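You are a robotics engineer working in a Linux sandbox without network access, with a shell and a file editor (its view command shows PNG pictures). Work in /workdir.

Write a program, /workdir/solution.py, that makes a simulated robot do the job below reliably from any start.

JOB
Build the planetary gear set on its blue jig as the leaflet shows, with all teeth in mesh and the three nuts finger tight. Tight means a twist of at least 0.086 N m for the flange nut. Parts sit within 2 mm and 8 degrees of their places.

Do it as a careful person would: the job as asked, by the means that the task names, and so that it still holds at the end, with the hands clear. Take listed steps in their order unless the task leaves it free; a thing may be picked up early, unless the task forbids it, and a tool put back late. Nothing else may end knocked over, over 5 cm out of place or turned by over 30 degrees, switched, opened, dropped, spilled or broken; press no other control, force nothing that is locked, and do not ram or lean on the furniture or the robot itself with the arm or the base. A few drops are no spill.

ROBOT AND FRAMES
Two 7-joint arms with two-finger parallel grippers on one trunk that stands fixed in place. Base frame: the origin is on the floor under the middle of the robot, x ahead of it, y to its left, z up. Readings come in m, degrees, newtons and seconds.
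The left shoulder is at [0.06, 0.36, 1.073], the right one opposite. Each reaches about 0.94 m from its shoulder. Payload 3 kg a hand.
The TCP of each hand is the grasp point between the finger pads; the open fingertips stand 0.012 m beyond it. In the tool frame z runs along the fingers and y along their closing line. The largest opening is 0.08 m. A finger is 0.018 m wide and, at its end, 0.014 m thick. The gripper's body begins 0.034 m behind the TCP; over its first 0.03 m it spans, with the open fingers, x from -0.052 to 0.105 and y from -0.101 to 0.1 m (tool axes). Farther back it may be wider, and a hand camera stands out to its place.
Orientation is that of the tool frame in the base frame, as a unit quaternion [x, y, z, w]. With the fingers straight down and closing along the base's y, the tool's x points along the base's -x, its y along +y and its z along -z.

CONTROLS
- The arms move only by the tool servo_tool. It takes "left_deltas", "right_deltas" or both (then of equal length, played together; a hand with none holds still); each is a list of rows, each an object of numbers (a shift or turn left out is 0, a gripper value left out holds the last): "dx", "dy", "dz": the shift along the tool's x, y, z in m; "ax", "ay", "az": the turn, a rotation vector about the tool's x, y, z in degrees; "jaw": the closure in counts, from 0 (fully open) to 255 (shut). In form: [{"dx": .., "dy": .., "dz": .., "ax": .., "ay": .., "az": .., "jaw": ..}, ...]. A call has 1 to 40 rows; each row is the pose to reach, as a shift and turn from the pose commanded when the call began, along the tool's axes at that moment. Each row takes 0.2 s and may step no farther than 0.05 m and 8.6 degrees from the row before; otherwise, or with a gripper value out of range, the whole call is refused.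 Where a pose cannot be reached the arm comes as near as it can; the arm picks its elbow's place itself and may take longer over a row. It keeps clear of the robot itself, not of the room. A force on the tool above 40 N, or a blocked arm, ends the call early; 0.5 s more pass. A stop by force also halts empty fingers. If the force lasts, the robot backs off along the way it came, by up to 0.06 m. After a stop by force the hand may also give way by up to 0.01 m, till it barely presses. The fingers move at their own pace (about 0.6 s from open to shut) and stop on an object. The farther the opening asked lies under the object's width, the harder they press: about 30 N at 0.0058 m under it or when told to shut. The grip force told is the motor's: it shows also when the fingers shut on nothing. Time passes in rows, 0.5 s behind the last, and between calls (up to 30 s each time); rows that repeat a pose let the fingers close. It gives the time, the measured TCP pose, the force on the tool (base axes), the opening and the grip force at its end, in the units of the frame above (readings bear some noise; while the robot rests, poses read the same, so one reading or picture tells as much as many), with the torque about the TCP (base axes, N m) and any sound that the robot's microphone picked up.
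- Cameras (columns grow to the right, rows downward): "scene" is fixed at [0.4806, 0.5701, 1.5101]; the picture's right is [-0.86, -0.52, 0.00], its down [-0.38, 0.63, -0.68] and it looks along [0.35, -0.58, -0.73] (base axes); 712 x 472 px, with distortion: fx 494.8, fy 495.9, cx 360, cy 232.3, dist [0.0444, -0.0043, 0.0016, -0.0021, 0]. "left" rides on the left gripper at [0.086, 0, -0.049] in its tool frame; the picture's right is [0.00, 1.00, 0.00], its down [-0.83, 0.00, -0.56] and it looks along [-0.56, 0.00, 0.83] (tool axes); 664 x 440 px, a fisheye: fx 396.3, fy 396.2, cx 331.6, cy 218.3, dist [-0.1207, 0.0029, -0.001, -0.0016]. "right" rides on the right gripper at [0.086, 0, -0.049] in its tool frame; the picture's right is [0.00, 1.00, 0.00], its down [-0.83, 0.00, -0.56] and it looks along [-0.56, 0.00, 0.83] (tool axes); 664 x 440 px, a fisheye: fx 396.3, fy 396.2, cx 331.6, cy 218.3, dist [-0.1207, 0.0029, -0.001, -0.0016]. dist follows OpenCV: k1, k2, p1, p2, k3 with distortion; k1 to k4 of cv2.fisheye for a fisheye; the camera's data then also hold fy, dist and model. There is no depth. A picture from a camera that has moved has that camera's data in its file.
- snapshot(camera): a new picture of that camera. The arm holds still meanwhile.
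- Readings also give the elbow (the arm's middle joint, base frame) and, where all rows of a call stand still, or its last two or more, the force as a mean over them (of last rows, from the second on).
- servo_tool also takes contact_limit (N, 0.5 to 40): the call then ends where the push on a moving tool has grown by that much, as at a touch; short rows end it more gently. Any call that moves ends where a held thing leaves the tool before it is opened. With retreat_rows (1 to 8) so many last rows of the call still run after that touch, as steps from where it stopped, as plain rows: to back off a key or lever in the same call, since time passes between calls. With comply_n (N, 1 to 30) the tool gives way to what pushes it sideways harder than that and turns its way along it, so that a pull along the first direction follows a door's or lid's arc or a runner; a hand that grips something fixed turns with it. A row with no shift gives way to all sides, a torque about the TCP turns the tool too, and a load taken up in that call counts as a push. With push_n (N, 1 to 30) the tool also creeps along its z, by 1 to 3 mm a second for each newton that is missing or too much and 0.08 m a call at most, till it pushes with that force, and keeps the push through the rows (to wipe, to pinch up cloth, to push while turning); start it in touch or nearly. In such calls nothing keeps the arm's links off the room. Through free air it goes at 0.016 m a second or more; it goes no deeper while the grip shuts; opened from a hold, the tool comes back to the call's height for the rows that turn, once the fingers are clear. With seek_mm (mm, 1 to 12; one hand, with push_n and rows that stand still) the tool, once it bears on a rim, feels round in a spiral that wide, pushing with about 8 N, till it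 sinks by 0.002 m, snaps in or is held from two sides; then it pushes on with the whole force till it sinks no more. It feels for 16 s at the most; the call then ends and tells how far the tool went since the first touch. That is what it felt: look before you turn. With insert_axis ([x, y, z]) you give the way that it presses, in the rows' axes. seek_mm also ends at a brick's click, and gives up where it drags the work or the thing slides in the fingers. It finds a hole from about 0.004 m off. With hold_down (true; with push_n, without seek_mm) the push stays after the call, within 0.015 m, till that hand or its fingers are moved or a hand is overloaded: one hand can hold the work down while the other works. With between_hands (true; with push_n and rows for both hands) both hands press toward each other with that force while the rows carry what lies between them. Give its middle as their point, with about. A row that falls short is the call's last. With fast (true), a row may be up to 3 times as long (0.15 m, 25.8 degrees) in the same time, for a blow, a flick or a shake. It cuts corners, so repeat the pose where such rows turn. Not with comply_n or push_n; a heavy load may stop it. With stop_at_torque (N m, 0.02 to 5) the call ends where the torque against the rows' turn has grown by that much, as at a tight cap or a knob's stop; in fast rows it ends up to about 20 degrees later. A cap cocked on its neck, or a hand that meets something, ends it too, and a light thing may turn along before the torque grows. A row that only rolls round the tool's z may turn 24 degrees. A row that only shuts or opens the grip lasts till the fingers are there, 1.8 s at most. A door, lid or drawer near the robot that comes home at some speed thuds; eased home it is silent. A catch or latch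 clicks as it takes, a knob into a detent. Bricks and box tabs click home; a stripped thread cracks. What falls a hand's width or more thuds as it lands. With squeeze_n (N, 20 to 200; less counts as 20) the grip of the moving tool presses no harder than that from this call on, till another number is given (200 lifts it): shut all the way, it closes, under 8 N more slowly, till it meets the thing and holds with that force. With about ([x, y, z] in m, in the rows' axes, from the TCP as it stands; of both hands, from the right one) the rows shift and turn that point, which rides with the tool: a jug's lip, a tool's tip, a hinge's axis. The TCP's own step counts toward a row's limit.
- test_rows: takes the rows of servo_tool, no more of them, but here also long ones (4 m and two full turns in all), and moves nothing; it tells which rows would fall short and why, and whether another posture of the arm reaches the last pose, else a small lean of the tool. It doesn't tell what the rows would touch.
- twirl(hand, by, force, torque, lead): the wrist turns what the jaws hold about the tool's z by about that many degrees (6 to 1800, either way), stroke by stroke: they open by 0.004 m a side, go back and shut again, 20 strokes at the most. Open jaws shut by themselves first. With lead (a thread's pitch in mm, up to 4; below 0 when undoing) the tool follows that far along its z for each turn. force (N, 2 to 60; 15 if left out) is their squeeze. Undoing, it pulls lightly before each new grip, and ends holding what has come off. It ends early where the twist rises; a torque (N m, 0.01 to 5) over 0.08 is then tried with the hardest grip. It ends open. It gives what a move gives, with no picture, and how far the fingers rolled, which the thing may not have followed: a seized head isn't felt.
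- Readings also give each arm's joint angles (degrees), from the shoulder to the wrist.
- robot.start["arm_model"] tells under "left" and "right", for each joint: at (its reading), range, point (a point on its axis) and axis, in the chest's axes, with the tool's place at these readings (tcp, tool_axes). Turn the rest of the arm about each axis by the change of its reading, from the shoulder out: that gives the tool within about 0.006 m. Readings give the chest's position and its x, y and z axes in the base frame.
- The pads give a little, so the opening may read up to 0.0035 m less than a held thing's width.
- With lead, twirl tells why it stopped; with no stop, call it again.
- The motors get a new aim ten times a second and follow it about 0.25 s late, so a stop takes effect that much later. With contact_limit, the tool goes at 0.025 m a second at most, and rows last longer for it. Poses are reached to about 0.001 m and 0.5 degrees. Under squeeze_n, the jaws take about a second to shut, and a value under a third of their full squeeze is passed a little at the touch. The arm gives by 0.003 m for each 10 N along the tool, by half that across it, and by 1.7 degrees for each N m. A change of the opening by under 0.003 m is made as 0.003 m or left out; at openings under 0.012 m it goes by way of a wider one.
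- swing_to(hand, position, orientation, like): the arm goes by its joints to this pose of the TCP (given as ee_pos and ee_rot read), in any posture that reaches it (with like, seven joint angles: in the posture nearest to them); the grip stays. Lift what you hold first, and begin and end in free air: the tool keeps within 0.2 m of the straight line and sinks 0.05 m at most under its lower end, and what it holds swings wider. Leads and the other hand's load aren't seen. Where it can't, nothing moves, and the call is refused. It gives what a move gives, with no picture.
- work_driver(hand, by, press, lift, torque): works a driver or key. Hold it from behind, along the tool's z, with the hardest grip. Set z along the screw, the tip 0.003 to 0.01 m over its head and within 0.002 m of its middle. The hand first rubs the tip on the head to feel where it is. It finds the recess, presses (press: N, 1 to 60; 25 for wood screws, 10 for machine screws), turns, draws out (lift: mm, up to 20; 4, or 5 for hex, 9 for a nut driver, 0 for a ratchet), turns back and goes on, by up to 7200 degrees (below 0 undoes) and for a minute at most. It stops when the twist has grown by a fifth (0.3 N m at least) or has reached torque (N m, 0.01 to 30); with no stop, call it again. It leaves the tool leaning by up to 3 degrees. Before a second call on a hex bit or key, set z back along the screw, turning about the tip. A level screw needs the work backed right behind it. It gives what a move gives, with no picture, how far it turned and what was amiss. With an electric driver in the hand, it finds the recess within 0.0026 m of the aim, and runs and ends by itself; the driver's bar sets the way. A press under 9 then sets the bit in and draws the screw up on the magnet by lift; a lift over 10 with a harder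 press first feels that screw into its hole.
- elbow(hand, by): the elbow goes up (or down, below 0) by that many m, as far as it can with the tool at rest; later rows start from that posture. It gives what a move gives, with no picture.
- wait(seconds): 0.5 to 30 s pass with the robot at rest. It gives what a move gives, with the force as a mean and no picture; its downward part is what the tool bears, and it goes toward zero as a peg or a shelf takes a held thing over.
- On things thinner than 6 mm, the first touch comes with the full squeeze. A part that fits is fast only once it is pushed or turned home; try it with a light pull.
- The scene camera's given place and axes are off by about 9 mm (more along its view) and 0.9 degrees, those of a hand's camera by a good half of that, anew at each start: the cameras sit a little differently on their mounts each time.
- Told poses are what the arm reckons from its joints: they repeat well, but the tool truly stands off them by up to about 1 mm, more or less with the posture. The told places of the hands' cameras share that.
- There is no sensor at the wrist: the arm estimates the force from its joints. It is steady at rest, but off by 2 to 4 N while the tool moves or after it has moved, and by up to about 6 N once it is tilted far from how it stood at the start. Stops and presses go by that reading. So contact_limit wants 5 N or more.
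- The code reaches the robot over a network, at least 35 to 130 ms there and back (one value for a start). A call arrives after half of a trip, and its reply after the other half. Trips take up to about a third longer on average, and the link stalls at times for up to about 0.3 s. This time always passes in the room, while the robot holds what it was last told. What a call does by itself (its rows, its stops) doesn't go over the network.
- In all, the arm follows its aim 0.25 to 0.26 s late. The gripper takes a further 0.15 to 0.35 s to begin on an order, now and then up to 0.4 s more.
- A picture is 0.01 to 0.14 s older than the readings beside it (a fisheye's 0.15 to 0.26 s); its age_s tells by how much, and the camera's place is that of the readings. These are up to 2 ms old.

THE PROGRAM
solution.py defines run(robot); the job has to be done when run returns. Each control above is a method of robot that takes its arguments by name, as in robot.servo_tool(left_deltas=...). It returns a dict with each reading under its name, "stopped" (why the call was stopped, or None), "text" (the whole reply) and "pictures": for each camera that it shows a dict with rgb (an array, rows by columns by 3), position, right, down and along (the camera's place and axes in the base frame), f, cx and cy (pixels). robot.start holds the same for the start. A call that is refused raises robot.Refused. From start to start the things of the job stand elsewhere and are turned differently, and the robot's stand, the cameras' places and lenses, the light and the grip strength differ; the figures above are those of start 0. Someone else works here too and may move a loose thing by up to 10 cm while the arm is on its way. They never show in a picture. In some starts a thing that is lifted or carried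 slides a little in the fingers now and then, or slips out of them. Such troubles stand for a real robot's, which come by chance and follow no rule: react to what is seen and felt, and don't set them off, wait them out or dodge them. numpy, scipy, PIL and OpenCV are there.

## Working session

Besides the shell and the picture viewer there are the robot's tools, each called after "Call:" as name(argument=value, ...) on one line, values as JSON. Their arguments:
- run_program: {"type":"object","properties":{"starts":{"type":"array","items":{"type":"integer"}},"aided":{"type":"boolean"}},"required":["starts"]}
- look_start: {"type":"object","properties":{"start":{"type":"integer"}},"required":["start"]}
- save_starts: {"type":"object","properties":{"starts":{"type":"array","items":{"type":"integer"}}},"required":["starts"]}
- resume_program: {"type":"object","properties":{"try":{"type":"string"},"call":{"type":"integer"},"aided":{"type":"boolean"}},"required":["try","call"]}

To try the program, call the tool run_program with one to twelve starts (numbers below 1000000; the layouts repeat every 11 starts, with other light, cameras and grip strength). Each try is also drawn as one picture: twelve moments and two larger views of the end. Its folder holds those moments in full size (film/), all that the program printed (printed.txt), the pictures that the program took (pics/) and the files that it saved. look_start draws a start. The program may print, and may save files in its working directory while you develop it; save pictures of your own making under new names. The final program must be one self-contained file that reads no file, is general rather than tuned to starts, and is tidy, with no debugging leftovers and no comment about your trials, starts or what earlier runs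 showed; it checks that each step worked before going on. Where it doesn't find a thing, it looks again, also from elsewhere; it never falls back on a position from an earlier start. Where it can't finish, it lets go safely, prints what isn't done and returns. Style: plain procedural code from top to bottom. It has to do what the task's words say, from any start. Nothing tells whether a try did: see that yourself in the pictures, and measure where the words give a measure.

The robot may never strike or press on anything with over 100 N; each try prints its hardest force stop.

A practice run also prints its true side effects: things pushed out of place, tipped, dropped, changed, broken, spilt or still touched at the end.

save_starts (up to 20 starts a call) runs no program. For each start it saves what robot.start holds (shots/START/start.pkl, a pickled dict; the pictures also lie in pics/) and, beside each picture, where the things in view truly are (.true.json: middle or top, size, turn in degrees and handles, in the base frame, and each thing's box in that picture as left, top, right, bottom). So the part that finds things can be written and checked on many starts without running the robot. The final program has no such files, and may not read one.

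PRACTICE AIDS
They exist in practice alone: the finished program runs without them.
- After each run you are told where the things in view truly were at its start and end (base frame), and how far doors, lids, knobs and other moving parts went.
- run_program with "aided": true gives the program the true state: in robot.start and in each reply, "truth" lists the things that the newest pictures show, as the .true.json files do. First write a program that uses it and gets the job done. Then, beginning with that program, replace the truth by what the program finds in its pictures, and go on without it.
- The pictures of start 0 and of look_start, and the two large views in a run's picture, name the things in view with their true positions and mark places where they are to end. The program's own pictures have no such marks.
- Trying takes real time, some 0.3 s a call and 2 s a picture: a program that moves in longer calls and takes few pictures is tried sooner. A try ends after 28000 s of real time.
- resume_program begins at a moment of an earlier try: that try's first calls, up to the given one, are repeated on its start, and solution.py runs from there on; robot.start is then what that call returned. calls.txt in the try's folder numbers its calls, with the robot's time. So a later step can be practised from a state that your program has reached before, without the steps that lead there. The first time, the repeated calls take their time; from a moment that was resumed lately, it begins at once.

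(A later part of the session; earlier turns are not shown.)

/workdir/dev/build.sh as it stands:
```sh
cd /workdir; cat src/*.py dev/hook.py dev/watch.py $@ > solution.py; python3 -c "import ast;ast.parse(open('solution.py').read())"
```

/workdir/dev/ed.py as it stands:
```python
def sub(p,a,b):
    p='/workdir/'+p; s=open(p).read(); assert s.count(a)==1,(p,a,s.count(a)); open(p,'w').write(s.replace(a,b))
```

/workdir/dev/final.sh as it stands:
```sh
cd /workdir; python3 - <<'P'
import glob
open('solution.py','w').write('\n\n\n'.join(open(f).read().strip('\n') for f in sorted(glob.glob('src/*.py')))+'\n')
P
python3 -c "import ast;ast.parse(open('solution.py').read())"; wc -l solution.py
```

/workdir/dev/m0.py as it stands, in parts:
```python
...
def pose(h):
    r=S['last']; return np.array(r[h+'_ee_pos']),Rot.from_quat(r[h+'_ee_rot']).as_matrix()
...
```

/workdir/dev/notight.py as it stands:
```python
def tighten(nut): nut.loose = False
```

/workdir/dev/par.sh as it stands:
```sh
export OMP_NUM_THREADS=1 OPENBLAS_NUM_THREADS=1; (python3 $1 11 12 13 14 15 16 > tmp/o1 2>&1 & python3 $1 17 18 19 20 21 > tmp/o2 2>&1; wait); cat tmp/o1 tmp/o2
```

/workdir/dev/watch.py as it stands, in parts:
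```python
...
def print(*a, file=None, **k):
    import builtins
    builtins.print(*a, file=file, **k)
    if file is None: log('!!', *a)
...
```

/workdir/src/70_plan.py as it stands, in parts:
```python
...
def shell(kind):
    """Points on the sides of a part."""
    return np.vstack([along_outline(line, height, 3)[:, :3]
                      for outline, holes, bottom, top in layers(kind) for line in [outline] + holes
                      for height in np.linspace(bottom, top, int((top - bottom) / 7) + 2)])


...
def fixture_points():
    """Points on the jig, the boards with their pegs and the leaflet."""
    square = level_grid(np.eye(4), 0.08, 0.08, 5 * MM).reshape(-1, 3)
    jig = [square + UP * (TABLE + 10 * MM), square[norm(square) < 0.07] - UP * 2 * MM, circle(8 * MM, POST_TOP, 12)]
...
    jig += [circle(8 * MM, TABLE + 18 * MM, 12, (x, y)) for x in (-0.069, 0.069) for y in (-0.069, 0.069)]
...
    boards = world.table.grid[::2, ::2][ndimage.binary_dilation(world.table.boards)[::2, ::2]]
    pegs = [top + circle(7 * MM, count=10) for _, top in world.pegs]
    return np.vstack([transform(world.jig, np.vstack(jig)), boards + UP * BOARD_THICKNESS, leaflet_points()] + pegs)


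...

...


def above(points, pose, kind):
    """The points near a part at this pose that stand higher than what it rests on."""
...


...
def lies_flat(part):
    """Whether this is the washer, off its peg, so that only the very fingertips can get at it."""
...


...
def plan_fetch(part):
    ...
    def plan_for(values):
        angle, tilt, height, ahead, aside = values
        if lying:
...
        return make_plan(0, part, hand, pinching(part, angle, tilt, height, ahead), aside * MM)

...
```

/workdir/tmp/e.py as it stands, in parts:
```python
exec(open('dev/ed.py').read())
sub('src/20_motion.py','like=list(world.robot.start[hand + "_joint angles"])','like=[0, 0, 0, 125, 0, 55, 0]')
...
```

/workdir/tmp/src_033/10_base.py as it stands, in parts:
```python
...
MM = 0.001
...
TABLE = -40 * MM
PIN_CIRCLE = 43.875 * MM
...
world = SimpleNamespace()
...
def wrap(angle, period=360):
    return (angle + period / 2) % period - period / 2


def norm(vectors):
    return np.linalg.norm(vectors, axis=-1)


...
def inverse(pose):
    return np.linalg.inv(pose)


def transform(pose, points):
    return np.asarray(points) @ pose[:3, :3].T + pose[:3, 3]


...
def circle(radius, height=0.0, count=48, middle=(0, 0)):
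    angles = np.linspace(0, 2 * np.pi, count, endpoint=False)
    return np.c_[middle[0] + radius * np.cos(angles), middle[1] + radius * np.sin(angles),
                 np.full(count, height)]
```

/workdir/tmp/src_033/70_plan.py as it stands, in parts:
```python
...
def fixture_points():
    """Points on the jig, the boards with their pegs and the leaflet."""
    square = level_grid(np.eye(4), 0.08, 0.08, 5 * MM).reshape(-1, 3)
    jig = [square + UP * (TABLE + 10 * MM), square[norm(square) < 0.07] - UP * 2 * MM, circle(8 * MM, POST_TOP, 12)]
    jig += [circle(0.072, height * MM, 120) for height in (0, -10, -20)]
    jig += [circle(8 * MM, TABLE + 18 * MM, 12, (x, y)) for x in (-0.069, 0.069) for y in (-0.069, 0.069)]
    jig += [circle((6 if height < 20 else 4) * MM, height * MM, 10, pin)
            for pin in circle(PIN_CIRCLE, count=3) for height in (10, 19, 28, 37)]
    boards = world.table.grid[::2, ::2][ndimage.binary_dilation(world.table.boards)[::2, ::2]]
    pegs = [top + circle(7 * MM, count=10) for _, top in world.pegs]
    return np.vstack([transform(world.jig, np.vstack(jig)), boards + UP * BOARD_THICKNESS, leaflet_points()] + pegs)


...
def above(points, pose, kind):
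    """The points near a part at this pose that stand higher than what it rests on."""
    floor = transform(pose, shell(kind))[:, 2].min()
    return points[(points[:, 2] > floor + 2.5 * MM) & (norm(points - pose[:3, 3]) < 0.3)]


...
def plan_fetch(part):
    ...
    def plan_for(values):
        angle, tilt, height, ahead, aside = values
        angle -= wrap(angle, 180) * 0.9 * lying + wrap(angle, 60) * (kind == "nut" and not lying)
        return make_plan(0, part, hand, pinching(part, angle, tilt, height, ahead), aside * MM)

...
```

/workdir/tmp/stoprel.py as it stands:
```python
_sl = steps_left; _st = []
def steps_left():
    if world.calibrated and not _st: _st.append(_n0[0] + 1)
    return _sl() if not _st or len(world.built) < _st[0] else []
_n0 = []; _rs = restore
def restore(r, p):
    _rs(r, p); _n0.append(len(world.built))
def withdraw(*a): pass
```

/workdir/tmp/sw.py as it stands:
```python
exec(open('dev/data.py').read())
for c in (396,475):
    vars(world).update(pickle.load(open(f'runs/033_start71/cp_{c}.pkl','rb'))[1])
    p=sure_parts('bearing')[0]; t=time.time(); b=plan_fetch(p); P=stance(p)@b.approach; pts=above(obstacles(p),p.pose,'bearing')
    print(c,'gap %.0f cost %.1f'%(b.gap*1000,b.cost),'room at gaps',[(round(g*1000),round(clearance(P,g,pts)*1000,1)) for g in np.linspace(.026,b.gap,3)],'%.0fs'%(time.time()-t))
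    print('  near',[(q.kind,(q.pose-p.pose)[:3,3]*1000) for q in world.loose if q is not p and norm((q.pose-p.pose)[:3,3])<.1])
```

```bash
cd /workdir; python3 - <<'E'
exec(open('dev/ed.py').read())
sub('src/70_plan.py','''    jig += [circle(0.072, height * MM, 120) for height in (0, -10, -20)]
''','''    jig += [circle(radius * MM, height * MM, 120) for radius, height in ((61, 0), (72, 0), (72, -10), (72, -20))]
''')
sub('src/70_plan.py','''    jig += [circle((6 if height < 20 else 4) * MM, height * MM, 10, pin)
            for pin in circle(PIN_CIRCLE, count=3) for height in (10, 19, 28, 37)]
''','''    jig += [circle(radius * MM, height * MM, 12, pin) for pin in circle(PIN_CIRCLE, count=3)
            for radius, height in ((12, 0), (6, 10), (6, 19), (4, 28), (4, 37))]
''')
sub('src/70_plan.py','''    floor = transform(pose, shell(kind))[:, 2].min()
    return points[(points[:, 2] > floor + 2.5 * MM) & (norm(points - pose[:3, 3]) < 0.3)]
''','''    level = transform(pose, shell(kind))[:, 2].min() + 2.5 * MM
    if kind == "washer" and astray_on_jig(pose):
        level = world.jig[2, 3] - MM
    return points[(points[:, 2] > level) & (norm(points - pose[:3, 3]) < 0.3)]
''')
sub('src/70_plan.py','''def above(points, pose, kind):
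''','''def astray_on_jig(pose):
    return 0.01 < norm((pose - world.jig)[:2, 3]) < 0.075


def above(points, pose, kind):
''')
sub('src/70_plan.py','''    place = transform(inverse(world.jig), part.pose[:3, 3])
    return part.kind == "washer" and (place[2] < TABLE + 13 * MM or norm(place[:2]) < 0.075)
''','''    on_table = part.pose[2, 3] < world.jig[2, 3] + TABLE + 13 * MM
    return part.kind == "washer" and (on_table or astray_on_jig(part.pose))
''')
sub('src/70_plan.py','''        angle -= wrap(angle, 180) * 0.9 * lying + wrap(angle, 60) * (kind == "nut" and not lying)
''','''        if lying:
            angle -= 0.9 * wrap(angle, 90 if kind == "bearing" else 180)
        elif kind == "nut":
            angle -= wrap(angle, 60)
''')
E
python3 tmp/sw.py; bash dev/par.sh tmp/plan.py | grep -o "^[0-9]* \|[a-z]* [lr] -\?[0-9]* [0-9.]* FETCH[^|]*\|Error.*" | tr '\n' ' '; echo
```

```text
396 gap 26 cost 0.2 room at gaps [(26, np.float64(8.9)), (26, np.float64(8.9)), (26, np.float64(8.9))] 11s
  near [('planet', array([ 5.8, 38.6, -8.2])), ('nut', array([ 17.7, -89.9,   9.6]))]
475 gap 46 cost 0.7 room at gaps [(26, np.float64(5.2)), (36, np.float64(5.2)), (46, np.float64(6.7))] 15s
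  near [('planet', array([11.4, 30.6, -7.6])), ('nut', array([ 22.3, -96.5,  11. ]))]
0  1  2  3  bear r -16 3.2 FETCH gap 53 room 2.2 spare 7.6 place 0.4  4  bear l 24 6.3 FETCH gap 78 room 0.2 spare 8.4 place 0.5  5  6  7  8  9  bear l 11 2.2 FETCH gap 78 room 4.1 spare 6.9 place 0.4  bear l 78 6.9 FETCH gap 77 room -0.6 spare -0.6 place inf  10  wash r 8 0.1 FETCH gap 46 room 22.7 spare 15.9 place inf  
```

```bash
cd /workdir; cat tmp/resume.txt; bash dev/build.sh dev/notight.py tmp/stoprel.py
```

```text
/workdir/runs/033_start66/cp_319.pkl /workdir/runs/033_start69/cp_140.pkl /workdir/runs/033_start72/cp_156.pkl /workdir/runs/033_start71/cp_396.pkl
```

Call:
resume_program(try="033_start72", call=156, aided=true)

```text
start 72: the program ran to its end; ended at 624 s after 228 calls; force stops 0; side effects: none; picture: runs/038_start72/film.png
truly, at the start (base frame, m): bronze thrust washer middle [0.626, -0.057, 0.759], turned -135.0 degrees; needle bearing middle [0.384, 0.037, 0.749], turned -63.0 degrees; planet gear middle [0.68, 0.091, 0.757], turned 32.0 degrees; needle bearing middle [0.788, 0.049, 0.749], turned -37.0 degrees; planet gear middle [0.472, -0.043, 0.749], turned 25.0 degrees; needle bearing middle [0.683, 0.151, 0.759], turned 135.0 degrees; planet gear middle [0.629, 0.043, 0.757], turned 107.0 degrees; sun gear middle [0.723, -0.166, 0.769], turned 42.0 degrees; ring gear middle [0.896, 0.448, 0.757], turned 112.0 degrees; three-armed plate middle [0.665, 0.289, 0.748], turned -117.0 degrees; flange nut middle [0.556, 0.181, 0.763], turned -135.0 degrees; flange nut middle [0.509, 0.134, 0.763], turned -135.0 degrees; flange nut middle [0.462, 0.088, 0.763], turned -135.0 degrees; parts board middle [0.594, 0.049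, 0.751], turned -135.0 degrees
truly, at the end (base frame, m): bronze thrust washer middle [0.76, 0.18, 0.779], turned 23.0 degrees; needle bearing middle [0.384, 0.037, 0.749], turned -63.0 degrees; planet gear middle [0.68, 0.091, 0.757], turned 32.0 degrees; needle bearing middle [0.788, 0.049, 0.749], turned -37.0 degrees; planet gear middle [0.472, -0.043, 0.749], turned 25.0 degrees; needle bearing middle [0.683, 0.151, 0.759], turned 135.0 degrees; planet gear middle [0.629, 0.043, 0.757], turned 107.0 degrees; sun gear middle [0.723, -0.166, 0.769], turned 42.0 degrees; ring gear middle [0.896, 0.448, 0.757], turned 112.0 degrees; three-armed plate middle [0.665, 0.289, 0.748], turned -117.0 degrees; flange nut middle [0.556, 0.181, 0.763], turned -135.0 degrees; flange nut middle [0.509, 0.134, 0.763], turned -135.0 degrees; flange nut middle [0.462, 0.088, 0.763], turned -135.0 degrees
Setback: the fingers did not close on the washer.
Setback: the left hand was held up: out of reach.
Setback: the fingers did not close on the washer.
The gear set is built and its nuts are tight.
```

Call:
resume_program(try="033_start71", call=396, aided=true)

```text
start 71: the program ran to its end; ended at 765 s after 56 calls; force stops 0; side effects: none; picture: runs/039_start71/film.png
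truly, at the start (base frame, m): bronze thrust washer middle [0.833, -0.247, 0.759], turned -90.0 degrees; needle bearing middle [0.66, 0.018, 0.749], turned -90.0 degrees; planet gear middle [0.567, -0.173, 0.749], turned 14.0 degrees; needle bearing middle [0.603, 0.065, 0.749], turned 46.0 degrees; planet gear middle [0.763, -0.362, 0.749], turned -131.0 degrees; needle bearing middle [0.671, -0.082, 0.749], turned 68.0 degrees; planet gear middle [0.606, 0.0, 0.749], turned 51.0 degrees; sun gear middle [0.68, -0.266, 0.777], turned -120.0 degrees; ring gear middle [0.643, 0.289, 0.755], turned -110.0 degrees; three-armed plate middle [0.813, 0.28, 0.756], turned -45.0 degrees; flange nut middle [0.615, -0.129, 0.763], turned -90.0 degrees; flange nut middle [0.615, -0.195, 0.763], turned -90.0 degrees; flange nut middle [0.615, -0.261, 0.763], turned -90.0 degrees; parts board middle [0.73, 0.206, 0.751], turned -92.0 degrees; parts board middle [0.735, -0.195, 0.751], turned -90.0 degrees
truly, at the end (base frame, m): bronze thrust washer middle [0.76, 0.015, 0.779], turned -59.0 degrees; needle bearing middle [0.738, -0.023, 0.789], turned -33.0 degrees; planet gear middle [0.567, -0.173, 0.749], turned 14.0 degrees; needle bearing middle [0.804, 0.015, 0.789], turned -75.0 degrees; planet gear middle [0.763, -0.362, 0.749], turned -131.0 degrees; needle bearing middle [0.738, 0.053, 0.789], turned -94.0 degrees; planet gear middle [0.604, 0.0, 0.749], turned 45.0 degrees; sun gear middle [0.68, -0.266, 0.777], turned -120.0 degrees; ring gear middle [0.643, 0.289, 0.755], turned -110.0 degrees; three-armed plate middle [0.813, 0.28, 0.756], turned -45.0 degrees; flange nut middle [0.615, -0.129, 0.763], turned -90.0 degrees; flange nut middle [0.615, -0.195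, 0.763], turned -90.0 degrees; flange nut middle [0.615, -0.261, 0.763], turned -90.0 degrees
The gear set is built and its nuts are tight.
```

```bash
cd /workdir; bash dev/final.sh; cp solution.py tmp/solution_040.py; grep -n "truth\|open(\|pickle\|log(\|_dev" solution.py; python3 -m pyflakes solution.py 2>&1 | head -5; awk 'length>120' solution.py | wc -l
```

```text
1702 solution.py
python3.13: No module named pyflakes
0
```

Call:
run_program(starts=[74,75,76,77,78,79,80,81,82,83,84,85])

```text
start 74: the program ran to its end; ended at 1130 s after 689 calls; force stops 0; side effects: none; picture: runs/040_start74/film.png
truly, at the start (base frame, m): bronze thrust washer middle [0.828, -0.251, 0.759], turned -89.0 degrees; needle bearing middle [0.77, -0.203, 0.757], turned 174.0 degrees; planet gear middle [0.623, 0.073, 0.749], turned -134.0 degrees; needle bearing middle [0.572, 0.01, 0.749], turned 80.0 degrees; planet gear middle [0.606, -0.045, 0.749], turned 39.0 degrees; needle bearing middle [0.725, -0.161, 0.757], turned -105.0 degrees; planet gear middle [0.923, -0.271, 0.749], turned 170.0 degrees; sun gear middle [0.718, -0.09, 0.774], turned -90.0 degrees; ring gear middle [0.638, 0.261, 0.756], turned -92.0 degrees; three-armed plate middle [0.829, 0.286, 0.756], turned 81.0 degrees; flange nut middle [0.608, -0.137, 0.763], turned -89.0 degrees; flange nut middle [0.61, -0.203, 0.763], turned -89.0 degrees; flange nut middle [0.611, -0.269, 0.763], turned -89.0 degrees; parts board middle [0.735, 0.21, 0.751], turned -90.0 degrees; parts board middle [0.73, -0.201, 0.751], turned -89.0 degrees
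truly, at the end (base frame, m): planet gear middle [0.738, 0.052, 0.789], turned -169.0 degrees; planet gear middle [0.804, 0.015, 0.789], turned -25.0 degrees; planet gear middle [0.738, -0.023, 0.789], turned -168.0 degrees; sun gear middle [0.76, 0.015, 0.809], turned -105.0 degrees; ring gear middle [0.76, 0.015, 0.789], turned 30.0 degrees; three-armed plate middle [0.754, 0.024, 0.807], turned 30.0 degrees; flange nut middle [0.804, 0.015, 0.81], turned -110.0 degrees; flange nut middle [0.738, -0.023, 0.81], turned -30.0 degrees; flange nut middle [0.738, 0.053, 0.81], turned -44.0 degrees; parts board middle [0.735, 0.21, 0.751], turned -90.0 degrees; parts board middle [0.73, -0.201, 0.751], turned -89.0 degrees
The gear set is built and its nuts are tight.

start 75: the program ran to its end; ended at 1310 s after 814 calls; force stops 0; side effects: none; picture: runs/040_start75/film.png
truly, at the start (base frame, m): bronze thrust washer middle [0.817, -0.139, 0.759], turned -88.0 degrees; needle bearing middle [0.871, 0.175, 0.749], turned 65.0 degrees; planet gear middle [0.861, -0.232, 0.749], turned -161.0 degrees; needle bearing middle [0.781, 0.206, 0.749], turned 180.0 degrees; planet gear middle [0.648, -0.119, 0.757], turned 87.0 degrees; needle bearing middle [0.866, 0.136, 0.749], turned -91.0 degrees; planet gear middle [0.683, -0.245, 0.749], turned 27.0 degrees; sun gear middle [0.761, -0.057, 0.777], turned 86.0 degrees; ring gear middle [0.622, 0.337, 0.757], turned -46.0 degrees; three-armed plate middle [0.626, 0.107, 0.752], turned 23.0 degrees; flange nut middle [0.594, -0.03, 0.763], turned -88.0 degrees; flange nut middle [0.597, -0.096, 0.763], turned -88.0 degrees; flange nut middle [0.6, -0.162, 0.763], turned -88.0 degrees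; parts board middle [0.734, 0.334, 0.751], turned -95.0 degrees; parts board middle [0.717, -0.091, 0.751], turned -88.0 degrees
truly, at the end (base frame, m): planet gear middle [0.738, 0.077, 0.789], turned -118.0 degrees; planet gear middle [0.804, 0.115, 0.789], turned 72.0 degrees; planet gear middle [0.738, 0.152, 0.789], turned 25.0 degrees; sun gear middle [0.76, 0.115, 0.809], turned 180.0 degrees; ring gear middle [0.76, 0.114, 0.789], turned -23.0 degrees; three-armed plate middle [0.755, 0.124, 0.807], turned 30.0 degrees; flange nut middle [0.738, 0.153, 0.81], turned -111.0 degrees; flange nut middle [0.804, 0.115, 0.81], turned -147.0 degrees; flange nut middle [0.738, 0.077, 0.81], turned -123.0 degrees; parts board middle [0.734, 0.334, 0.751], turned -95.0 degrees; parts board middle [0.717, -0.091, 0.751], turned -88.0 degrees
Setback: the washer is no longer where it was.
Setback: the washer is no longer where it was.
The gear set is built and its nuts are tight.

start 76: the program ran to its end; ended at 1274 s after 807 calls; force stops 0; side effects: none; picture: runs/040_start76/film.png
truly, at the start (base frame, m): bronze thrust washer middle [0.81, -0.065, 0.759], turned -88.0 degrees; needle bearing middle [0.728, -0.006, 0.757], turned -166.0 degrees; planet gear middle [0.627, 0.137, 0.749], turned 91.0 degrees; needle bearing middle [0.589, 0.234, 0.749], turned 69.0 degrees; planet gear middle [0.657, 0.226, 0.749], turned 81.0 degrees; needle bearing middle [0.674, -0.049, 0.757], turned 90.0 degrees; planet gear middle [0.729, -0.108, 0.757], turned 87.0 degrees; sun gear middle [0.698, -0.218, 0.769], turned 68.0 degrees; ring gear middle [0.665, 0.454, 0.756], turned -102.0 degrees; three-armed plate middle [0.822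, 0.4, 0.756], turned -18.0 degrees; flange nut middle [0.588, 0.045, 0.763], turned -88.0 degrees; flange nut middle [0.59, -0.021, 0.763], turned -88.0 degrees; flange nut middle [0.593, -0.087, 0.763], turned -88.0 degrees; parts board middle [0.71, -0.017, 0.751], turned -88.0 degrees; parts board middle [0.722, 0.356, 0.751], turned -95.0 degrees
truly, at the end (base frame, m): planet gear middle [0.804, 0.164, 0.789], turned -169.0 degrees; planet gear middle [0.738, 0.202, 0.789], turned 25.0 degrees; planet gear middle [0.738, 0.127, 0.789], turned -143.0 degrees; sun gear middle [0.76, 0.165, 0.809], turned -180.0 degrees; ring gear middle [0.76, 0.164, 0.789], turned 30.0 degrees; three-armed plate middle [0.771, 0.165, 0.807], turned -90.0 degrees; flange nut middle [0.738, 0.127, 0.81], turned -142.0 degrees; flange nut middle [0.804, 0.165, 0.81], turned -145.0 degrees; flange nut middle [0.738, 0.203, 0.81], turned -94.0 degrees; parts board middle [0.71, -0.017, 0.751], turned -88.0 degrees; parts board middle [0.722, 0.356, 0.751], turned -95.0 degrees
Setback: the plate slipped out of the fingers.
Setback: the plate slipped out of the fingers.
The gear set is built and its nuts are tight.

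start 77: the program ran to its end; ended at 1204 s after 765 calls; force stops 0; side effects: none; picture: runs/040_start77/film.png
truly, at the start (base frame, m): bronze thrust washer middle [0.825, -0.164, 0.759], turned -89.0 degrees; needle bearing middle [0.655, 0.025, 0.749], turned 90.0 degrees; planet gear middle [0.792, -0.042, 0.757], turned -41.0 degrees; needle bearing middle [0.722, -0.026, 0.757], turned 132.0 degrees; planet gear middle [0.593, 0.063, 0.749], turned 160.0 degrees; needle bearing middle [0.772, -0.183, 0.757], turned -25.0 degrees; planet gear middle [0.848, -0.296, 0.749], turned 58.0 degrees; sun gear middle [0.762, -0.277, 0.769], turned 130.0 degrees; ring gear middle [0.638, 0.256, 0.757], turned 12.0 degrees; three-armed plate middle [0.823, 0.174, 0.758], turned -149.0 degrees; flange nut middle [0.605, -0.049, 0.763], turned -89.0 degrees; flange nut middle [0.606, -0.115, 0.763], turned -89.0 degrees; flange nut middle [0.607, -0.181, 0.763], turned -89.0 degrees; parts board middle [0.735, 0.26, 0.751], turned -90.0 degrees; parts board middle [0.726, -0.113, 0.751], turned -89.0 degrees
truly, at the end (base frame, m): planet gear middle [0.739, 0.103, 0.789], turned -47.0 degrees; planet gear middle [0.804, 0.065, 0.789], turned 24.0 degrees; planet gear middle [0.738, 0.027, 0.789], turned 73.0 degrees; sun gear middle [0.76, 0.065, 0.809], turned -121.0 degrees; ring gear middle [0.76, 0.065, 0.789], turned 37.0 degrees; three-armed plate middle [0.771, 0.065, 0.807], turned -90.0 degrees; flange nut middle [0.804, 0.065, 0.81], turned -177.0 degrees; flange nut middle [0.738, 0.103, 0.81], turned -95.0 degrees; flange nut middle [0.738, 0.027, 0.81], turned -124.0 degrees; parts board middle [0.735, 0.26, 0.751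], turned -90.0 degrees; parts board middle [0.726, -0.113, 0.751], turned -89.0 degrees
Setback: the planet is no longer where it was.
The gear set is built and its nuts are tight.

start 78: the program ran to its end; ended at 1133 s after 694 calls; force stops 0; side effects: none; picture: runs/040_start78/film.png
truly, at the start (base frame, m): bronze thrust washer middle [0.833, -0.247, 0.759], turned -90.0 degrees; needle bearing middle [0.853, -0.111, 0.757], turned 21.0 degrees; planet gear middle [0.698, -0.365, 0.749], turned 98.0 degrees; needle bearing middle [0.811, 0.09, 0.759], turned -78.0 degrees; planet gear middle [0.606, 0.037, 0.749], turned -130.0 degrees; needle bearing middle [0.633, -0.062, 0.749], turned -20.0 degrees; planet gear middle [0.787, -0.347, 0.749], turned 142.0 degrees; sun gear middle [0.949, -0.316, 0.769], turned -28.0 degrees; ring gear middle [0.626, 0.196, 0.757], turned 84.0 degrees; three-armed plate middle [0.768, 0.306, 0.756], turned 96.0 degrees; flange nut middle [0.615, -0.129, 0.763], turned -90.0 degrees; flange nut middle [0.615, -0.195, 0.763], turned -90.0 degrees; flange nut middle [0.615, -0.261, 0.763], turned -90.0 degrees; parts board middle [0.735, 0.222, 0.751], turned -91.0 degrees; parts board middle [0.735, -0.195, 0.751], turned -90.0 degrees; leaflet middle [0.994, -0.021, 0.873], turned -90.0 degrees
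truly, at the end (base frame, m): planet gear middle [0.738, 0.053, 0.789], turned -147.0 degrees; planet gear middle [0.803, 0.015, 0.789], turned -146.0 degrees; planet gear middle [0.738, -0.023, 0.789], turned 142.0 degrees; sun gear middle [0.76, 0.015, 0.809], turned -74.0 degrees; ring gear middle [0.76, 0.015, 0.789], turned 36.0 degrees; three-armed plate middle [0.755, 0.025, 0.807], turned 30.0 degrees; flange nut middle [0.804, 0.015, 0.81], turned -109.0 degrees; flange nut middle [0.738, -0.023, 0.81], turned -88.0 degrees; flange nut middle [0.738, 0.053, 0.81], turned -30.0 degrees; parts board middle [0.735, 0.222, 0.751], turned -91.0 degrees; parts board middle [0.735, -0.195, 0.751], turned -90.0 degrees; leaflet middle [0.994, -0.021, 0.873], turned -90.0 degrees
The gear set is built and its nuts are tight.

start 79: the program ran to its end; ended at 1121 s after 701 calls; force stops 0; side effects: none; picture: runs/040_start79/film.png
truly, at the start (base frame, m): bronze thrust washer middle [0.833, -0.147, 0.759], turned -90.0 degrees; needle bearing middle [0.593, 0.098, 0.749], turned -20.0 degrees; planet gear middle [0.734, -0.223, 0.749], turned 87.0 degrees; needle bearing middle [0.56, -0.169, 0.749], turned 134.0 degrees; planet gear middle [0.613, 0.04, 0.749], turned 81.0 degrees; needle bearing middle [0.728, -0.014, 0.757], turned 173.0 degrees; planet gear middle [0.735, -0.126, 0.757], turned -18.0 degrees; sun gear middle [0.65, 0.119, 0.774], turned -76.0 degrees; ring gear middle [0.619, 0.422, 0.755], turned 143.0 degrees; three-armed plate middle [0.801, 0.355, 0.766], turned -89.0 degrees; flange nut middle [0.615, -0.029, 0.763], turned -90.0 degrees; flange nut middle [0.615, -0.095, 0.763], turned -90.0 degrees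; flange nut middle [0.615, -0.161, 0.763], turned -90.0 degrees; parts board middle [0.735, -0.095, 0.751], turned -90.0 degrees
truly, at the end (base frame, m): planet gear middle [0.738, 0.077, 0.789], turned -167.0 degrees; planet gear middle [0.804, 0.115, 0.789], turned -1.0 degrees; planet gear middle [0.738, 0.153, 0.789], turned -22.0 degrees; sun gear middle [0.76, 0.115, 0.809], turned -135.0 degrees; ring gear middle [0.76, 0.115, 0.789], turned 130.0 degrees; three-armed plate middle [0.771, 0.115, 0.807], turned -90.0 degrees; flange nut middle [0.804, 0.115, 0.81], turned -147.0 degrees; flange nut middle [0.738, 0.153, 0.81], turned -94.0 degrees; flange nut middle [0.738, 0.077, 0.81], turned -66.0 degrees; parts board middle [0.735, -0.095, 0.751], turned -90.0 degrees
The gear set is built and its nuts are tight.

start 80: the program ran to its end; ended at 1096 s after 702 calls; force stops 0; side effects: none; picture: runs/040_start80/film.png
truly, at the start (base frame, m): bronze thrust washer middle [0.819, -0.252, 0.759], turned -90.0 degrees; needle bearing middle [0.576, 0.013, 0.749], turned -55.0 degrees; planet gear middle [0.631, 0.073, 0.749], turned 173.0 degrees; needle bearing middle [0.644, -0.333, 0.749], turned -26.0 degrees; planet gear middle [0.6, -0.041, 0.749], turned 150.0 degrees; needle bearing middle [0.854, -0.084, 0.749], turned 151.0 degrees; planet gear middle [0.703, -0.35, 0.749], turned -114.0 degrees; sun gear middle [0.74, -0.154, 0.777], turned -130.0 degrees; ring gear middle [0.631, 0.276, 0.755], turned 41.0 degrees; three-armed plate middle [0.792, 0.269, 0.756], turned 84.0 degrees; flange nut middle [0.602, -0.132, 0.763], turned -90.0 degrees; flange nut middle [0.602, -0.198, 0.763], turned -90.0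 degrees; flange nut middle [0.601, -0.264, 0.763], turned -90.0 degrees; parts board middle [0.725, 0.202, 0.751], turned -90.0 degrees; parts board middle [0.722, -0.199, 0.751], turned -90.0 degrees
truly, at the end (base frame, m): planet gear middle [0.738, 0.053, 0.789], turned 148.0 degrees; planet gear middle [0.804, 0.015, 0.789], turned 99.0 degrees; planet gear middle [0.738, -0.023, 0.789], turned -118.0 degrees; sun gear middle [0.76, 0.015, 0.809], turned -47.0 degrees; ring gear middle [0.76, 0.015, 0.789], turned 17.0 degrees; three-armed plate middle [0.754, 0.024, 0.807], turned 30.0 degrees; flange nut middle [0.804, 0.015, 0.81], turned -113.0 degrees; flange nut middle [0.738, 0.053, 0.81], turned -47.0 degrees; flange nut middle [0.738, -0.023, 0.81], turned -92.0 degrees; parts board middle [0.725, 0.202, 0.751], turned -90.0 degrees; parts board middle [0.721, -0.2, 0.751], turned -91.0 degrees
The gear set is built and its nuts are tight.

start 81: the program ran to its end; ended at 1214 s after 718 calls; force stops 0; side effects: none; picture: runs/040_start81/film.png
truly, at the start (base frame, m): bronze thrust washer middle [0.833, -0.247, 0.759], turned -90.0 degrees; needle bearing middle [0.869, 0.074, 0.749], turned 158.0 degrees; planet gear middle [0.623, -0.021, 0.749], turned -126.0 degrees; needle bearing middle [0.628, 0.053, 0.749], turned -80.0 degrees; planet gear middle [0.679, -0.142, 0.757], turned 60.0 degrees; needle bearing middle [0.815, -0.332, 0.749], turned -77.0 degrees; planet gear middle [0.745, -0.229, 0.757], turned 44.0 degrees; sun gear middle [0.93, -0.306, 0.769], turned 22.0 degrees; ring gear middle [0.61, 0.163, 0.755], turned 83.0 degrees; three-armed plate middle [0.803, 0.288, 0.756], turned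 -107.0 degrees; flange nut middle [0.615, -0.129, 0.763], turned -90.0 degrees; flange nut middle [0.615, -0.195, 0.763], turned -90.0 degrees; flange nut middle [0.615, -0.261, 0.763], turned -90.0 degrees; parts board middle [0.728, 0.231, 0.751], turned -91.0 degrees; parts board middle [0.735, -0.195, 0.751], turned -90.0 degrees
truly, at the end (base frame, m): planet gear middle [0.803, 0.014, 0.789], turned -169.0 degrees; planet gear middle [0.738, -0.023, 0.789], turned 96.0 degrees; planet gear middle [0.738, 0.052, 0.789], turned 168.0 degrees; sun gear middle [0.76, 0.015, 0.809], turned -15.0 degrees; ring gear middle [0.76, 0.014, 0.789], turned 57.0 degrees; three-armed plate middle [0.754, 0.005, 0.807], turned 150.0 degrees; flange nut middle [0.804, 0.015, 0.81], turned -115.0 degrees; flange nut middle [0.738, -0.023, 0.81], turned -36.0 degrees; flange nut middle [0.738, 0.053, 0.81], turned -32.0 degrees; parts board middle [0.728, 0.231, 0.751], turned -91.0 degrees; parts board middle [0.735, -0.195, 0.751], turned -90.0 degrees
The gear set is built and its nuts are tight.

start 82: the program ran to its end; ended at 1157 s after 748 calls; force stops 0; side effects: none; picture: runs/040_start82/film.png
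truly, at the start (base frame, m): bronze thrust washer middle [0.833, -0.247, 0.759], turned -90.0 degrees; needle bearing middle [0.66, 0.018, 0.749], turned -90.0 degrees; planet gear middle [0.567, -0.173, 0.749], turned 14.0 degrees; needle bearing middle [0.603, 0.065, 0.749], turned 46.0 degrees; planet gear middle [0.763, -0.362, 0.749], turned -131.0 degrees; needle bearing middle [0.671, -0.082, 0.749], turned 68.0 degrees; planet gear middle [0.606, 0.0, 0.749], turned 51.0 degrees; sun gear middle [0.68, -0.266, 0.777], turned -120.0 degrees; ring gear middle [0.643, 0.289, 0.755], turned -110.0 degrees; three-armed plate middle [0.813, 0.28, 0.756], turned -45.0 degrees; flange nut middle [0.615, -0.129, 0.763], turned -90.0 degrees; flange nut middle [0.615, -0.195, 0.763], turned -90.0 degrees; flange nut middle [0.615, -0.261, 0.763], turned -90.0 degrees; parts board middle [0.73, 0.206, 0.751], turned -92.0 degrees; leaflet middle [0.995, 0.073, 0.873], turned -91.0 degrees; parts board middle [0.735, -0.195, 0.751], turned -90.0 degrees
truly, at the end (base frame, m): planet gear middle [0.738, -0.023, 0.789], turned 94.0 degrees; planet gear middle [0.738, 0.052, 0.789], turned -49.0 degrees; planet gear middle [0.804, 0.015, 0.789], turned 24.0 degrees; sun gear middle [0.76, 0.015, 0.809], turned -15.0 degrees; ring gear middle [0.76, 0.015, 0.789], turned -150.0 degrees; three-armed plate middle [0.771, 0.015, 0.807], turned -90.0 degrees; flange nut middle [0.804, 0.015, 0.81], turned -111.0 degrees; flange nut middle [0.738, 0.053, 0.81], turned -45.0 degrees; flange nut middle [0.738, -0.023, 0.81], turned -30.0 degrees; parts board middle [0.73, 0.206, 0.751], turned -92.0 degrees; leaflet middle [0.995, 0.073, 0.873], turned -91.0 degrees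; parts board middle [0.735, -0.195, 0.751], turned -90.0 degrees
Setback: the ring slipped out of the fingers.
The gear set is built and its nuts are tight.

start 83: the program ran to its end; ended at 1128 s after 745 calls; force stops 0; side effects: none; picture: runs/040_start83/film.png
truly, at the start (base frame, m): bronze thrust washer middle [0.626, -0.057, 0.759], turned -135.0 degrees; needle bearing middle [0.384, 0.037, 0.749], turned -63.0 degrees; planet gear middle [0.68, 0.091, 0.757], turned 32.0 degrees; needle bearing middle [0.788, 0.049, 0.749], turned -37.0 degrees; planet gear middle [0.472, -0.043, 0.749], turned 25.0 degrees; needle bearing middle [0.683, 0.151, 0.759], turned 135.0 degrees; planet gear middle [0.629, 0.043, 0.757], turned 107.0 degrees; sun gear middle [0.723, -0.166, 0.769], turned 42.0 degrees; ring gear middle [0.896, 0.448, 0.757], turned 112.0 degrees; three-armed plate middle [0.665, 0.289, 0.748], turned -117.0 degrees; flange nut middle [0.556, 0.181, 0.763], turned -135.0 degrees; flange nut middle [0.509, 0.134, 0.763], turned -135.0 degrees; flange nut middle [0.462, 0.088, 0.763], turned -135.0 degrees; parts board middle [0.594, 0.049, 0.751], turned -135.0 degrees; leaflet middle [0.927, 0.014, 0.873], turned -135.0 degrees
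truly, at the end (base frame, m): planet gear middle [0.718, 0.169, 0.789], turned 172.0 degrees; planet gear middle [0.791, 0.15, 0.789], turned 76.0 degrees; planet gear middle [0.771, 0.223, 0.789], turned 125.0 degrees; sun gear middle [0.76, 0.18, 0.809], turned 119.0 degrees; ring gear middle [0.761, 0.18, 0.789], turned -8.0 degrees; three-armed plate middle [0.768, 0.173, 0.807], turned -135.0 degrees; flange nut middle [0.791, 0.149, 0.81], turned -123.0 degrees; flange nut middle [0.718, 0.169, 0.81], turned -103.0 degrees; flange nut middle [0.771, 0.223, 0.81], turned -162.0 degrees; parts board middle [0.594, 0.049, 0.751], turned -135.0 degrees; leaflet middle [0.927, 0.014, 0.873], turned -135.0 degrees
Setback: something is in the way at the bearing.
The gear set is built and its nuts are tight.

start 84: the program ran to its end; ended at 1233 s after 754 calls; force stops 0; side effects: none; picture: runs/040_start84/film.png
truly, at the start (base frame, m): bronze thrust washer middle [0.833, -0.247, 0.759], turned -90.0 degrees; needle bearing middle [0.565, -0.156, 0.749], turned 5.0 degrees; planet gear middle [0.81, -0.384, 0.749], turned -59.0 degrees; needle bearing middle [0.629, -0.05, 0.749], turned -159.0 degrees; planet gear middle [0.617, 0.022, 0.749], turned 126.0 degrees; needle bearing middle [0.754, -0.196, 0.757], turned 45.0 degrees; planet gear middle [0.732, -0.301, 0.754], turned -10.0 degrees; sun gear middle [0.935, -0.283, 0.769], turned 53.0 degrees; ring gear middle [0.614, 0.261, 0.757], turned -48.0 degrees; three-armed plate middle [0.855, 0.328, 0.754], turned 3.0 degrees; flange nut middle [0.615, -0.129, 0.763], turned -90.0 degrees; flange nut middle [0.615, -0.195, 0.763], turned -90.0 degrees; flange nut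 middle [0.615, -0.261, 0.763], turned -90.0 degrees; parts board middle [0.725, 0.237, 0.751], turned -88.0 degrees; parts board middle [0.735, -0.195, 0.751], turned -90.0 degrees
truly, at the end (base frame, m): planet gear middle [0.738, 0.052, 0.789], turned 23.0 degrees; planet gear middle [0.804, 0.015, 0.789], turned 95.0 degrees; planet gear middle [0.738, -0.023, 0.789], turned 46.0 degrees; sun gear middle [0.76, 0.015, 0.809], turned 16.0 degrees; ring gear middle [0.76, 0.015, 0.789], turned 43.0 degrees; three-armed plate middle [0.754, 0.024, 0.807], turned 30.0 degrees; flange nut middle [0.804, 0.015, 0.81], turned -55.0 degrees; flange nut middle [0.738, 0.053, 0.81], turned -47.0 degrees; flange nut middle [0.738, -0.023, 0.81], turned -34.0 degrees; parts board middle [0.725, 0.237, 0.751], turned -88.0 degrees; parts board middle [0.735, -0.196, 0.751], turned -90.0 degrees
Setback: the bearing is no longer where it was.
The gear set is built and its nuts are tight.

start 85: the program did not end by itself; ended at 40296 s after 25322 calls; force stops 0; side effects: none; picture: runs/040_start85/film.png
truly, at the start (base frame, m): bronze thrust washer middle [0.828, -0.251, 0.759], turned -89.0 degrees; needle bearing middle [0.77, -0.203, 0.757], turned 174.0 degrees; planet gear middle [0.623, 0.073, 0.749], turned -134.0 degrees; needle bearing middle [0.572, 0.01, 0.749], turned 80.0 degrees; planet gear middle [0.606, -0.045, 0.749], turned 39.0 degrees; needle bearing middle [0.725, -0.161, 0.757], turned -105.0 degrees; planet gear middle [0.923, -0.271, 0.749], turned 170.0 degrees; sun gear middle [0.718, -0.09, 0.774], turned -90.0 degrees; ring gear middle [0.638, 0.261, 0.756], turned -92.0 degrees; three-armed plate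 middle [0.829, 0.286, 0.756], turned 81.0 degrees; flange nut middle [0.608, -0.137, 0.763], turned -89.0 degrees; flange nut middle [0.61, -0.203, 0.763], turned -89.0 degrees; flange nut middle [0.611, -0.269, 0.763], turned -89.0 degrees; parts board middle [0.735, 0.21, 0.751], turned -90.0 degrees; parts board middle [0.73, -0.201, 0.751], turned -89.0 degrees
truly, at the end (base frame, m): planet gear middle [0.738, 0.053, 0.789], turned -168.0 degrees; planet gear middle [0.804, 0.015, 0.789], turned -24.0 degrees; planet gear middle [0.738, -0.023, 0.789], turned 168.0 degrees; sun gear middle [0.76, 0.015, 0.809], turned -105.0 degrees; ring gear middle [0.76, 0.015, 0.789], turned -130.0 degrees; three-armed plate middle [0.754, 0.024, 0.807], turned 30.0 degrees; flange nut middle [0.804, 0.015, 0.81], turned -65.0 degrees; flange nut middle [0.738, 0.053, 0.81], turned -18.0 degrees; flange nut middle [0.738, -0.023, 0.81], turned -27.0 degrees; parts board middle [0.73, -0.201, 0.751], turned -89.0 degrees; leaflet middle [0.996, 0.015, 0.873], turned -90.0 degrees
t.
Setback: the fingers can't get at the nut.
Setback: a nut is missing from its stud.
Setback: a nut is missing from its stud.
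Setback: the fingers can't get at the nut.
Setback: the fingers can't get at the nut.
Setback: a nut is missing from its stud.
Setback: the fingers can't get at the nut.
Setback: a nut is missing from its stud.
Setback: a nut is missing from its stud.
Setback: the fingers can't get at the nut.
Setback: a nut is missing from its stud.
Setback: a nut is missing from its stud.
Setback: the fingers can't get at the nut.
Setback: a nut is missing from its stud.
Setback: the nut is no longer where it was.
Setback: the fingers can't get at the nut.
Setback: a nut is missing from its stud.
Setback: a nut is missing from its stud.
Setback: a nut is missing from its stud.
Setback: a nut is missing from its stud.
Setback: a nut is missing from its stud.
Setback: a nut is missing from its stud.
Setback: a nut is missing from its stud.
Setback: a nut is missing from its stud.
Setback: a nut is missing from its stud.
Setback: the fingers can't get at the nut.
Setback: a nut is missing from its stud.
Setback: a nut is missing from its stud.
Setback: a nut is missing from its stud.
Setback: a nut is missing from its stud.
Setback: a nut is missing from its stud.
Setback: a nut is missing from its stud.
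Setback: a nut is missing from its stud.
Setback: the fingers can't get at the nut.
Setback: a nut is missing from its stud.
Setback: the fingers can't get at the nut.
Setback: the fingers can't get at the nut.
Setback: a nut is missing from its stud.
Setback: a nut is missing from its stud.
Setback: the fingers can't get at the nut.
Setback: a nut is missing from its stud.
Setback: a nut is missing from its stud.
Setback: a nut is missing from its stud.
Setback: a nut is missing from its stud.
Setback: the fingers can't get at the nut.
Setback: a nut is missing from its stud.
Setback: a nut is missing from its stud.
Setback: the fingers can't get at the nut.
Setback: the fingers can't get at the nut.
Setback: a nut is missing from its stud.
Setback: the fingers can't get at the nut.
Setback: the fingers can't get at the nut.
Setback: a nut is missing from its stud.
Setback: a nut is missing from its stud.
Setback: a nut is missing from its stud.
Setback: a nut is missing from its stud.
Setback: a nut is missing from its stud.
Setback: a nut is missing from its stud.
Setback: a nut is missing from its stud.
Setback: a nut is missing from its stud.
```

```bash
cd /workdir
d=runs/040_start85; head -12 $d/printed.txt; sort $d/printed.txt | uniq -c; ls $d; ls $d/pics | wc -l; du -sh $d; df -h . | tail -1; sed -n '1,3p' $d/calls.txt | cut -c1-200; grep -n snapshot $d/calls.txt | sed -n '68,100p' | cut -c1-90
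```

```text
Setback: the planet slipped out of the fingers.
Setback: a nut is missing from its stud.
Setback: the fingers can't get at the nut.
Setback: a nut is missing from its stud.
Setback: a nut is missing from its stud.
Setback: a nut is missing from its stud.
Setback: the fingers can't get at the nut.
Setback: a nut is missing from its stud.
Setback: a nut is missing from its stud.
Setback: a nut is missing from its stud.
Setback: a nut is missing from its stud.
Setback: the fingers can't get at the nut.
    256 Setback: a nut is missing from its stud.
    113 Setback: the fingers can't get at the nut.
      4 Setback: the nut is no longer where it was.
      1 Setback: the planet slipped out of the fingers.
calls.txt
film
film.png
pics
printed.txt
solution.py
21298
3.7G	runs/040_start85
/dev/vda        252G   26G   56G  32% /
1 0.1 s snapshot
2 0.3 s snapshot
3 0.4 s snapshot
265:265 406.9 s snapshot
267:267 408.9 s snapshot
269:269 410.9 s snapshot
271:271 412.8 s snapshot
274:274 426.4 s snapshot
278:278 431.1 s snapshot
300:300 463.0 s snapshot
305:305 475.0 s snapshot
309:309 479.6 s snapshot
331:331 513.5 s snapshot
336:336 526.7 s snapshot
340:340 531.2 s snapshot
358:358 568.0 s snapshot
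361:361 573.7 s snapshot
363:363 578.7 s snapshot
367:367 583.2 s snapshot
379:379 602.5 s snapshot
392:392 620.8 s snapshot
396:396 628.6 s snapshot
400:400 633.1 s snapshot
412:412 649.1 s snapshot
423:423 665.5 s snapshot
426:426 671.5 s snapshot
430:430 676.3 s snapshot
450:450 707.8 s snapshot
455:455 718.7 s snapshot
459:459 723.3 s snapshot
480:480 751.7 s snapshot
483:483 757.2 s snapshot
487:487 761.7 s snapshot
508:508 799.1 s snapshot
580:580 927.7 s snapshot
661:661 1063.4 s snapshot
```

View /workdir/runs/040_start85/film.png

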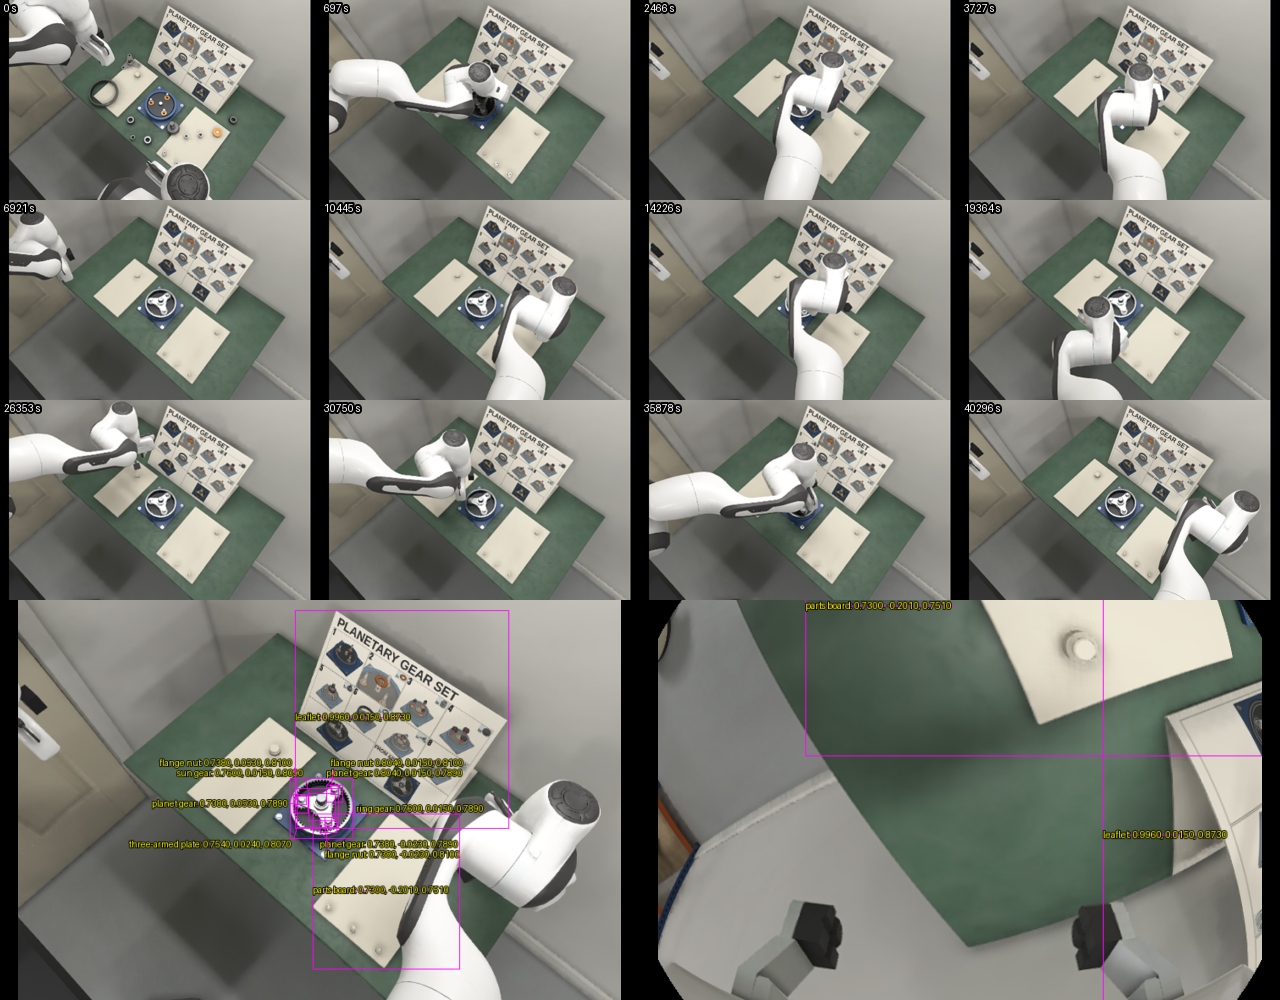

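```bash
cd /workdir; d=runs/040_start85; awk '$1>=580 && $1<=745 {printf "%s:%.1f%s ", $1, $2-p, ($4=="snapshot"?"S":""); } {p=$2}' $d/calls.txt; echo; sed -n '700p' $d/calls.txt
for s in 74 77 79 80 81 82 83 84; do echo -n "$s: "; grep snapshot runs/040_start$s/calls.txt | tail -4 | awk '{if(p)printf "%d ", $1-p; p=$1}'; echo; done
ls $d/pics | sort -n | sed -n '200,212p' | tr '\n' ' '
```

```text
580:0.1S 581:0.9 582:1.6 583:1.3 584:2.4 585:1.4 586:1.4 587:3.1 588:1.2 589:0.8 590:3.0 591:1.1 592:1.0 593:1.1 594:1.4 595:1.2 596:3.1 597:1.2 598:0.8 599:3.1 600:1.0 601:1.0 602:1.0 603:1.5 604:1.4 605:3.0 606:1.9 607:0.9 608:3.0 609:1.0 610:1.0 611:1.0 612:1.5 613:1.3 614:3.7 615:2.2 616:0.8 617:3.1 618:1.0 619:1.5 620:1.4 621:3.0 622:1.7 623:0.8 624:3.0 625:1.1 626:1.4 627:1.4 628:3.0 629:1.5 630:0.8 631:3.0 632:1.0 633:1.1 634:1.0 635:1.4 636:1.5 637:3.0 638:1.2 639:0.9 640:3.0 641:1.0 642:1.5 643:1.4 644:3.0 645:1.4 646:0.9 647:3.0 648:1.4 649:1.4 650:3.0 651:1.3 652:0.8 653:3.0 654:1.0 655:1.6 656:1.4 657:1.9 658:1.4 659:1.0 660:4.1 661:0.1S 662:1.9 663:0.1S 664:1.5 665:0.1S 666:2.0 667:0.1S 668:1.7 669:0.1S 670:1.9 671:0.1S 672:1.8 673:0.1S 674:1.9 675:0.1S 676:1.8 677:0.2S 678:3.0 679:3.2 680:0.2S 681:1.8 682:0.1S 683:1.5 684:0.1S 685:1.9 686:0.1S 687:1.7 688:0.1S 689:1.9 690:0.1S 691:1.8 692:0.2S 693:1.8 694:0.1S 695:1.9 696:0.2S 697:13.1 698:0.2S 699:3.0 700:0.1S 701:3.3 702:0.2S 703:5.6 704:0.1S 705:1.9 706:0.1S 707:1.4 708:0.1S 709:1.9 710:0.1S 711:1.7 712:0.1S 713:1.8 714:0.1S 715:1.9 716:0.1S 717:1.9 718:0.1S 719:1.8 720:0.1S 721:3.7 722:3.1 723:0.1S 724:1.8 725:0.1S 726:1.5 727:0.1S 728:1.9 729:0.1S 730:2.5 731:0.1S 732:1.8 733:0.2S 734:1.8 735:0.1S 736:1.9 737:0.2S 738:2.6 739:0.1S 740:14.3 741:4.6 742:0.2S 743:3.2 744:0.2S 745:3.0 
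700 1116.9 s snapshot
74: 78 79 87 
77: 78 79 81 
79: 89 87 77 
80: 83 83 83 
81: 86 80 86 
82: 77 76 86 
83: 75 79 86 
84: 84 78 81 
535_right.png 557_right.json 557_right.png 632_left.json 632_left.png 716_left.json 716_left.png 718_left.json 718_left.png 720_left.json 720_left.png 722_left.json 722_left.png 
```

```bash
cd /workdir; cat > solution.py <<'E'
def run(robot):
    s = robot.start
    print(s["text"][:900])
    r = robot.snapshot(camera="left")
    print([(t["name"], t["centre"], t["yaw"], t["tilt"]) for t in r.get("truth") or [] if "nut" in t["name"]])
    r = robot.servo_tool(left_deltas=[{}] * 4)
    print(r["left_ee_pos"], r["left_finger_gap"], r["left_grasp_force"])
E
```

```text
(no output)
```

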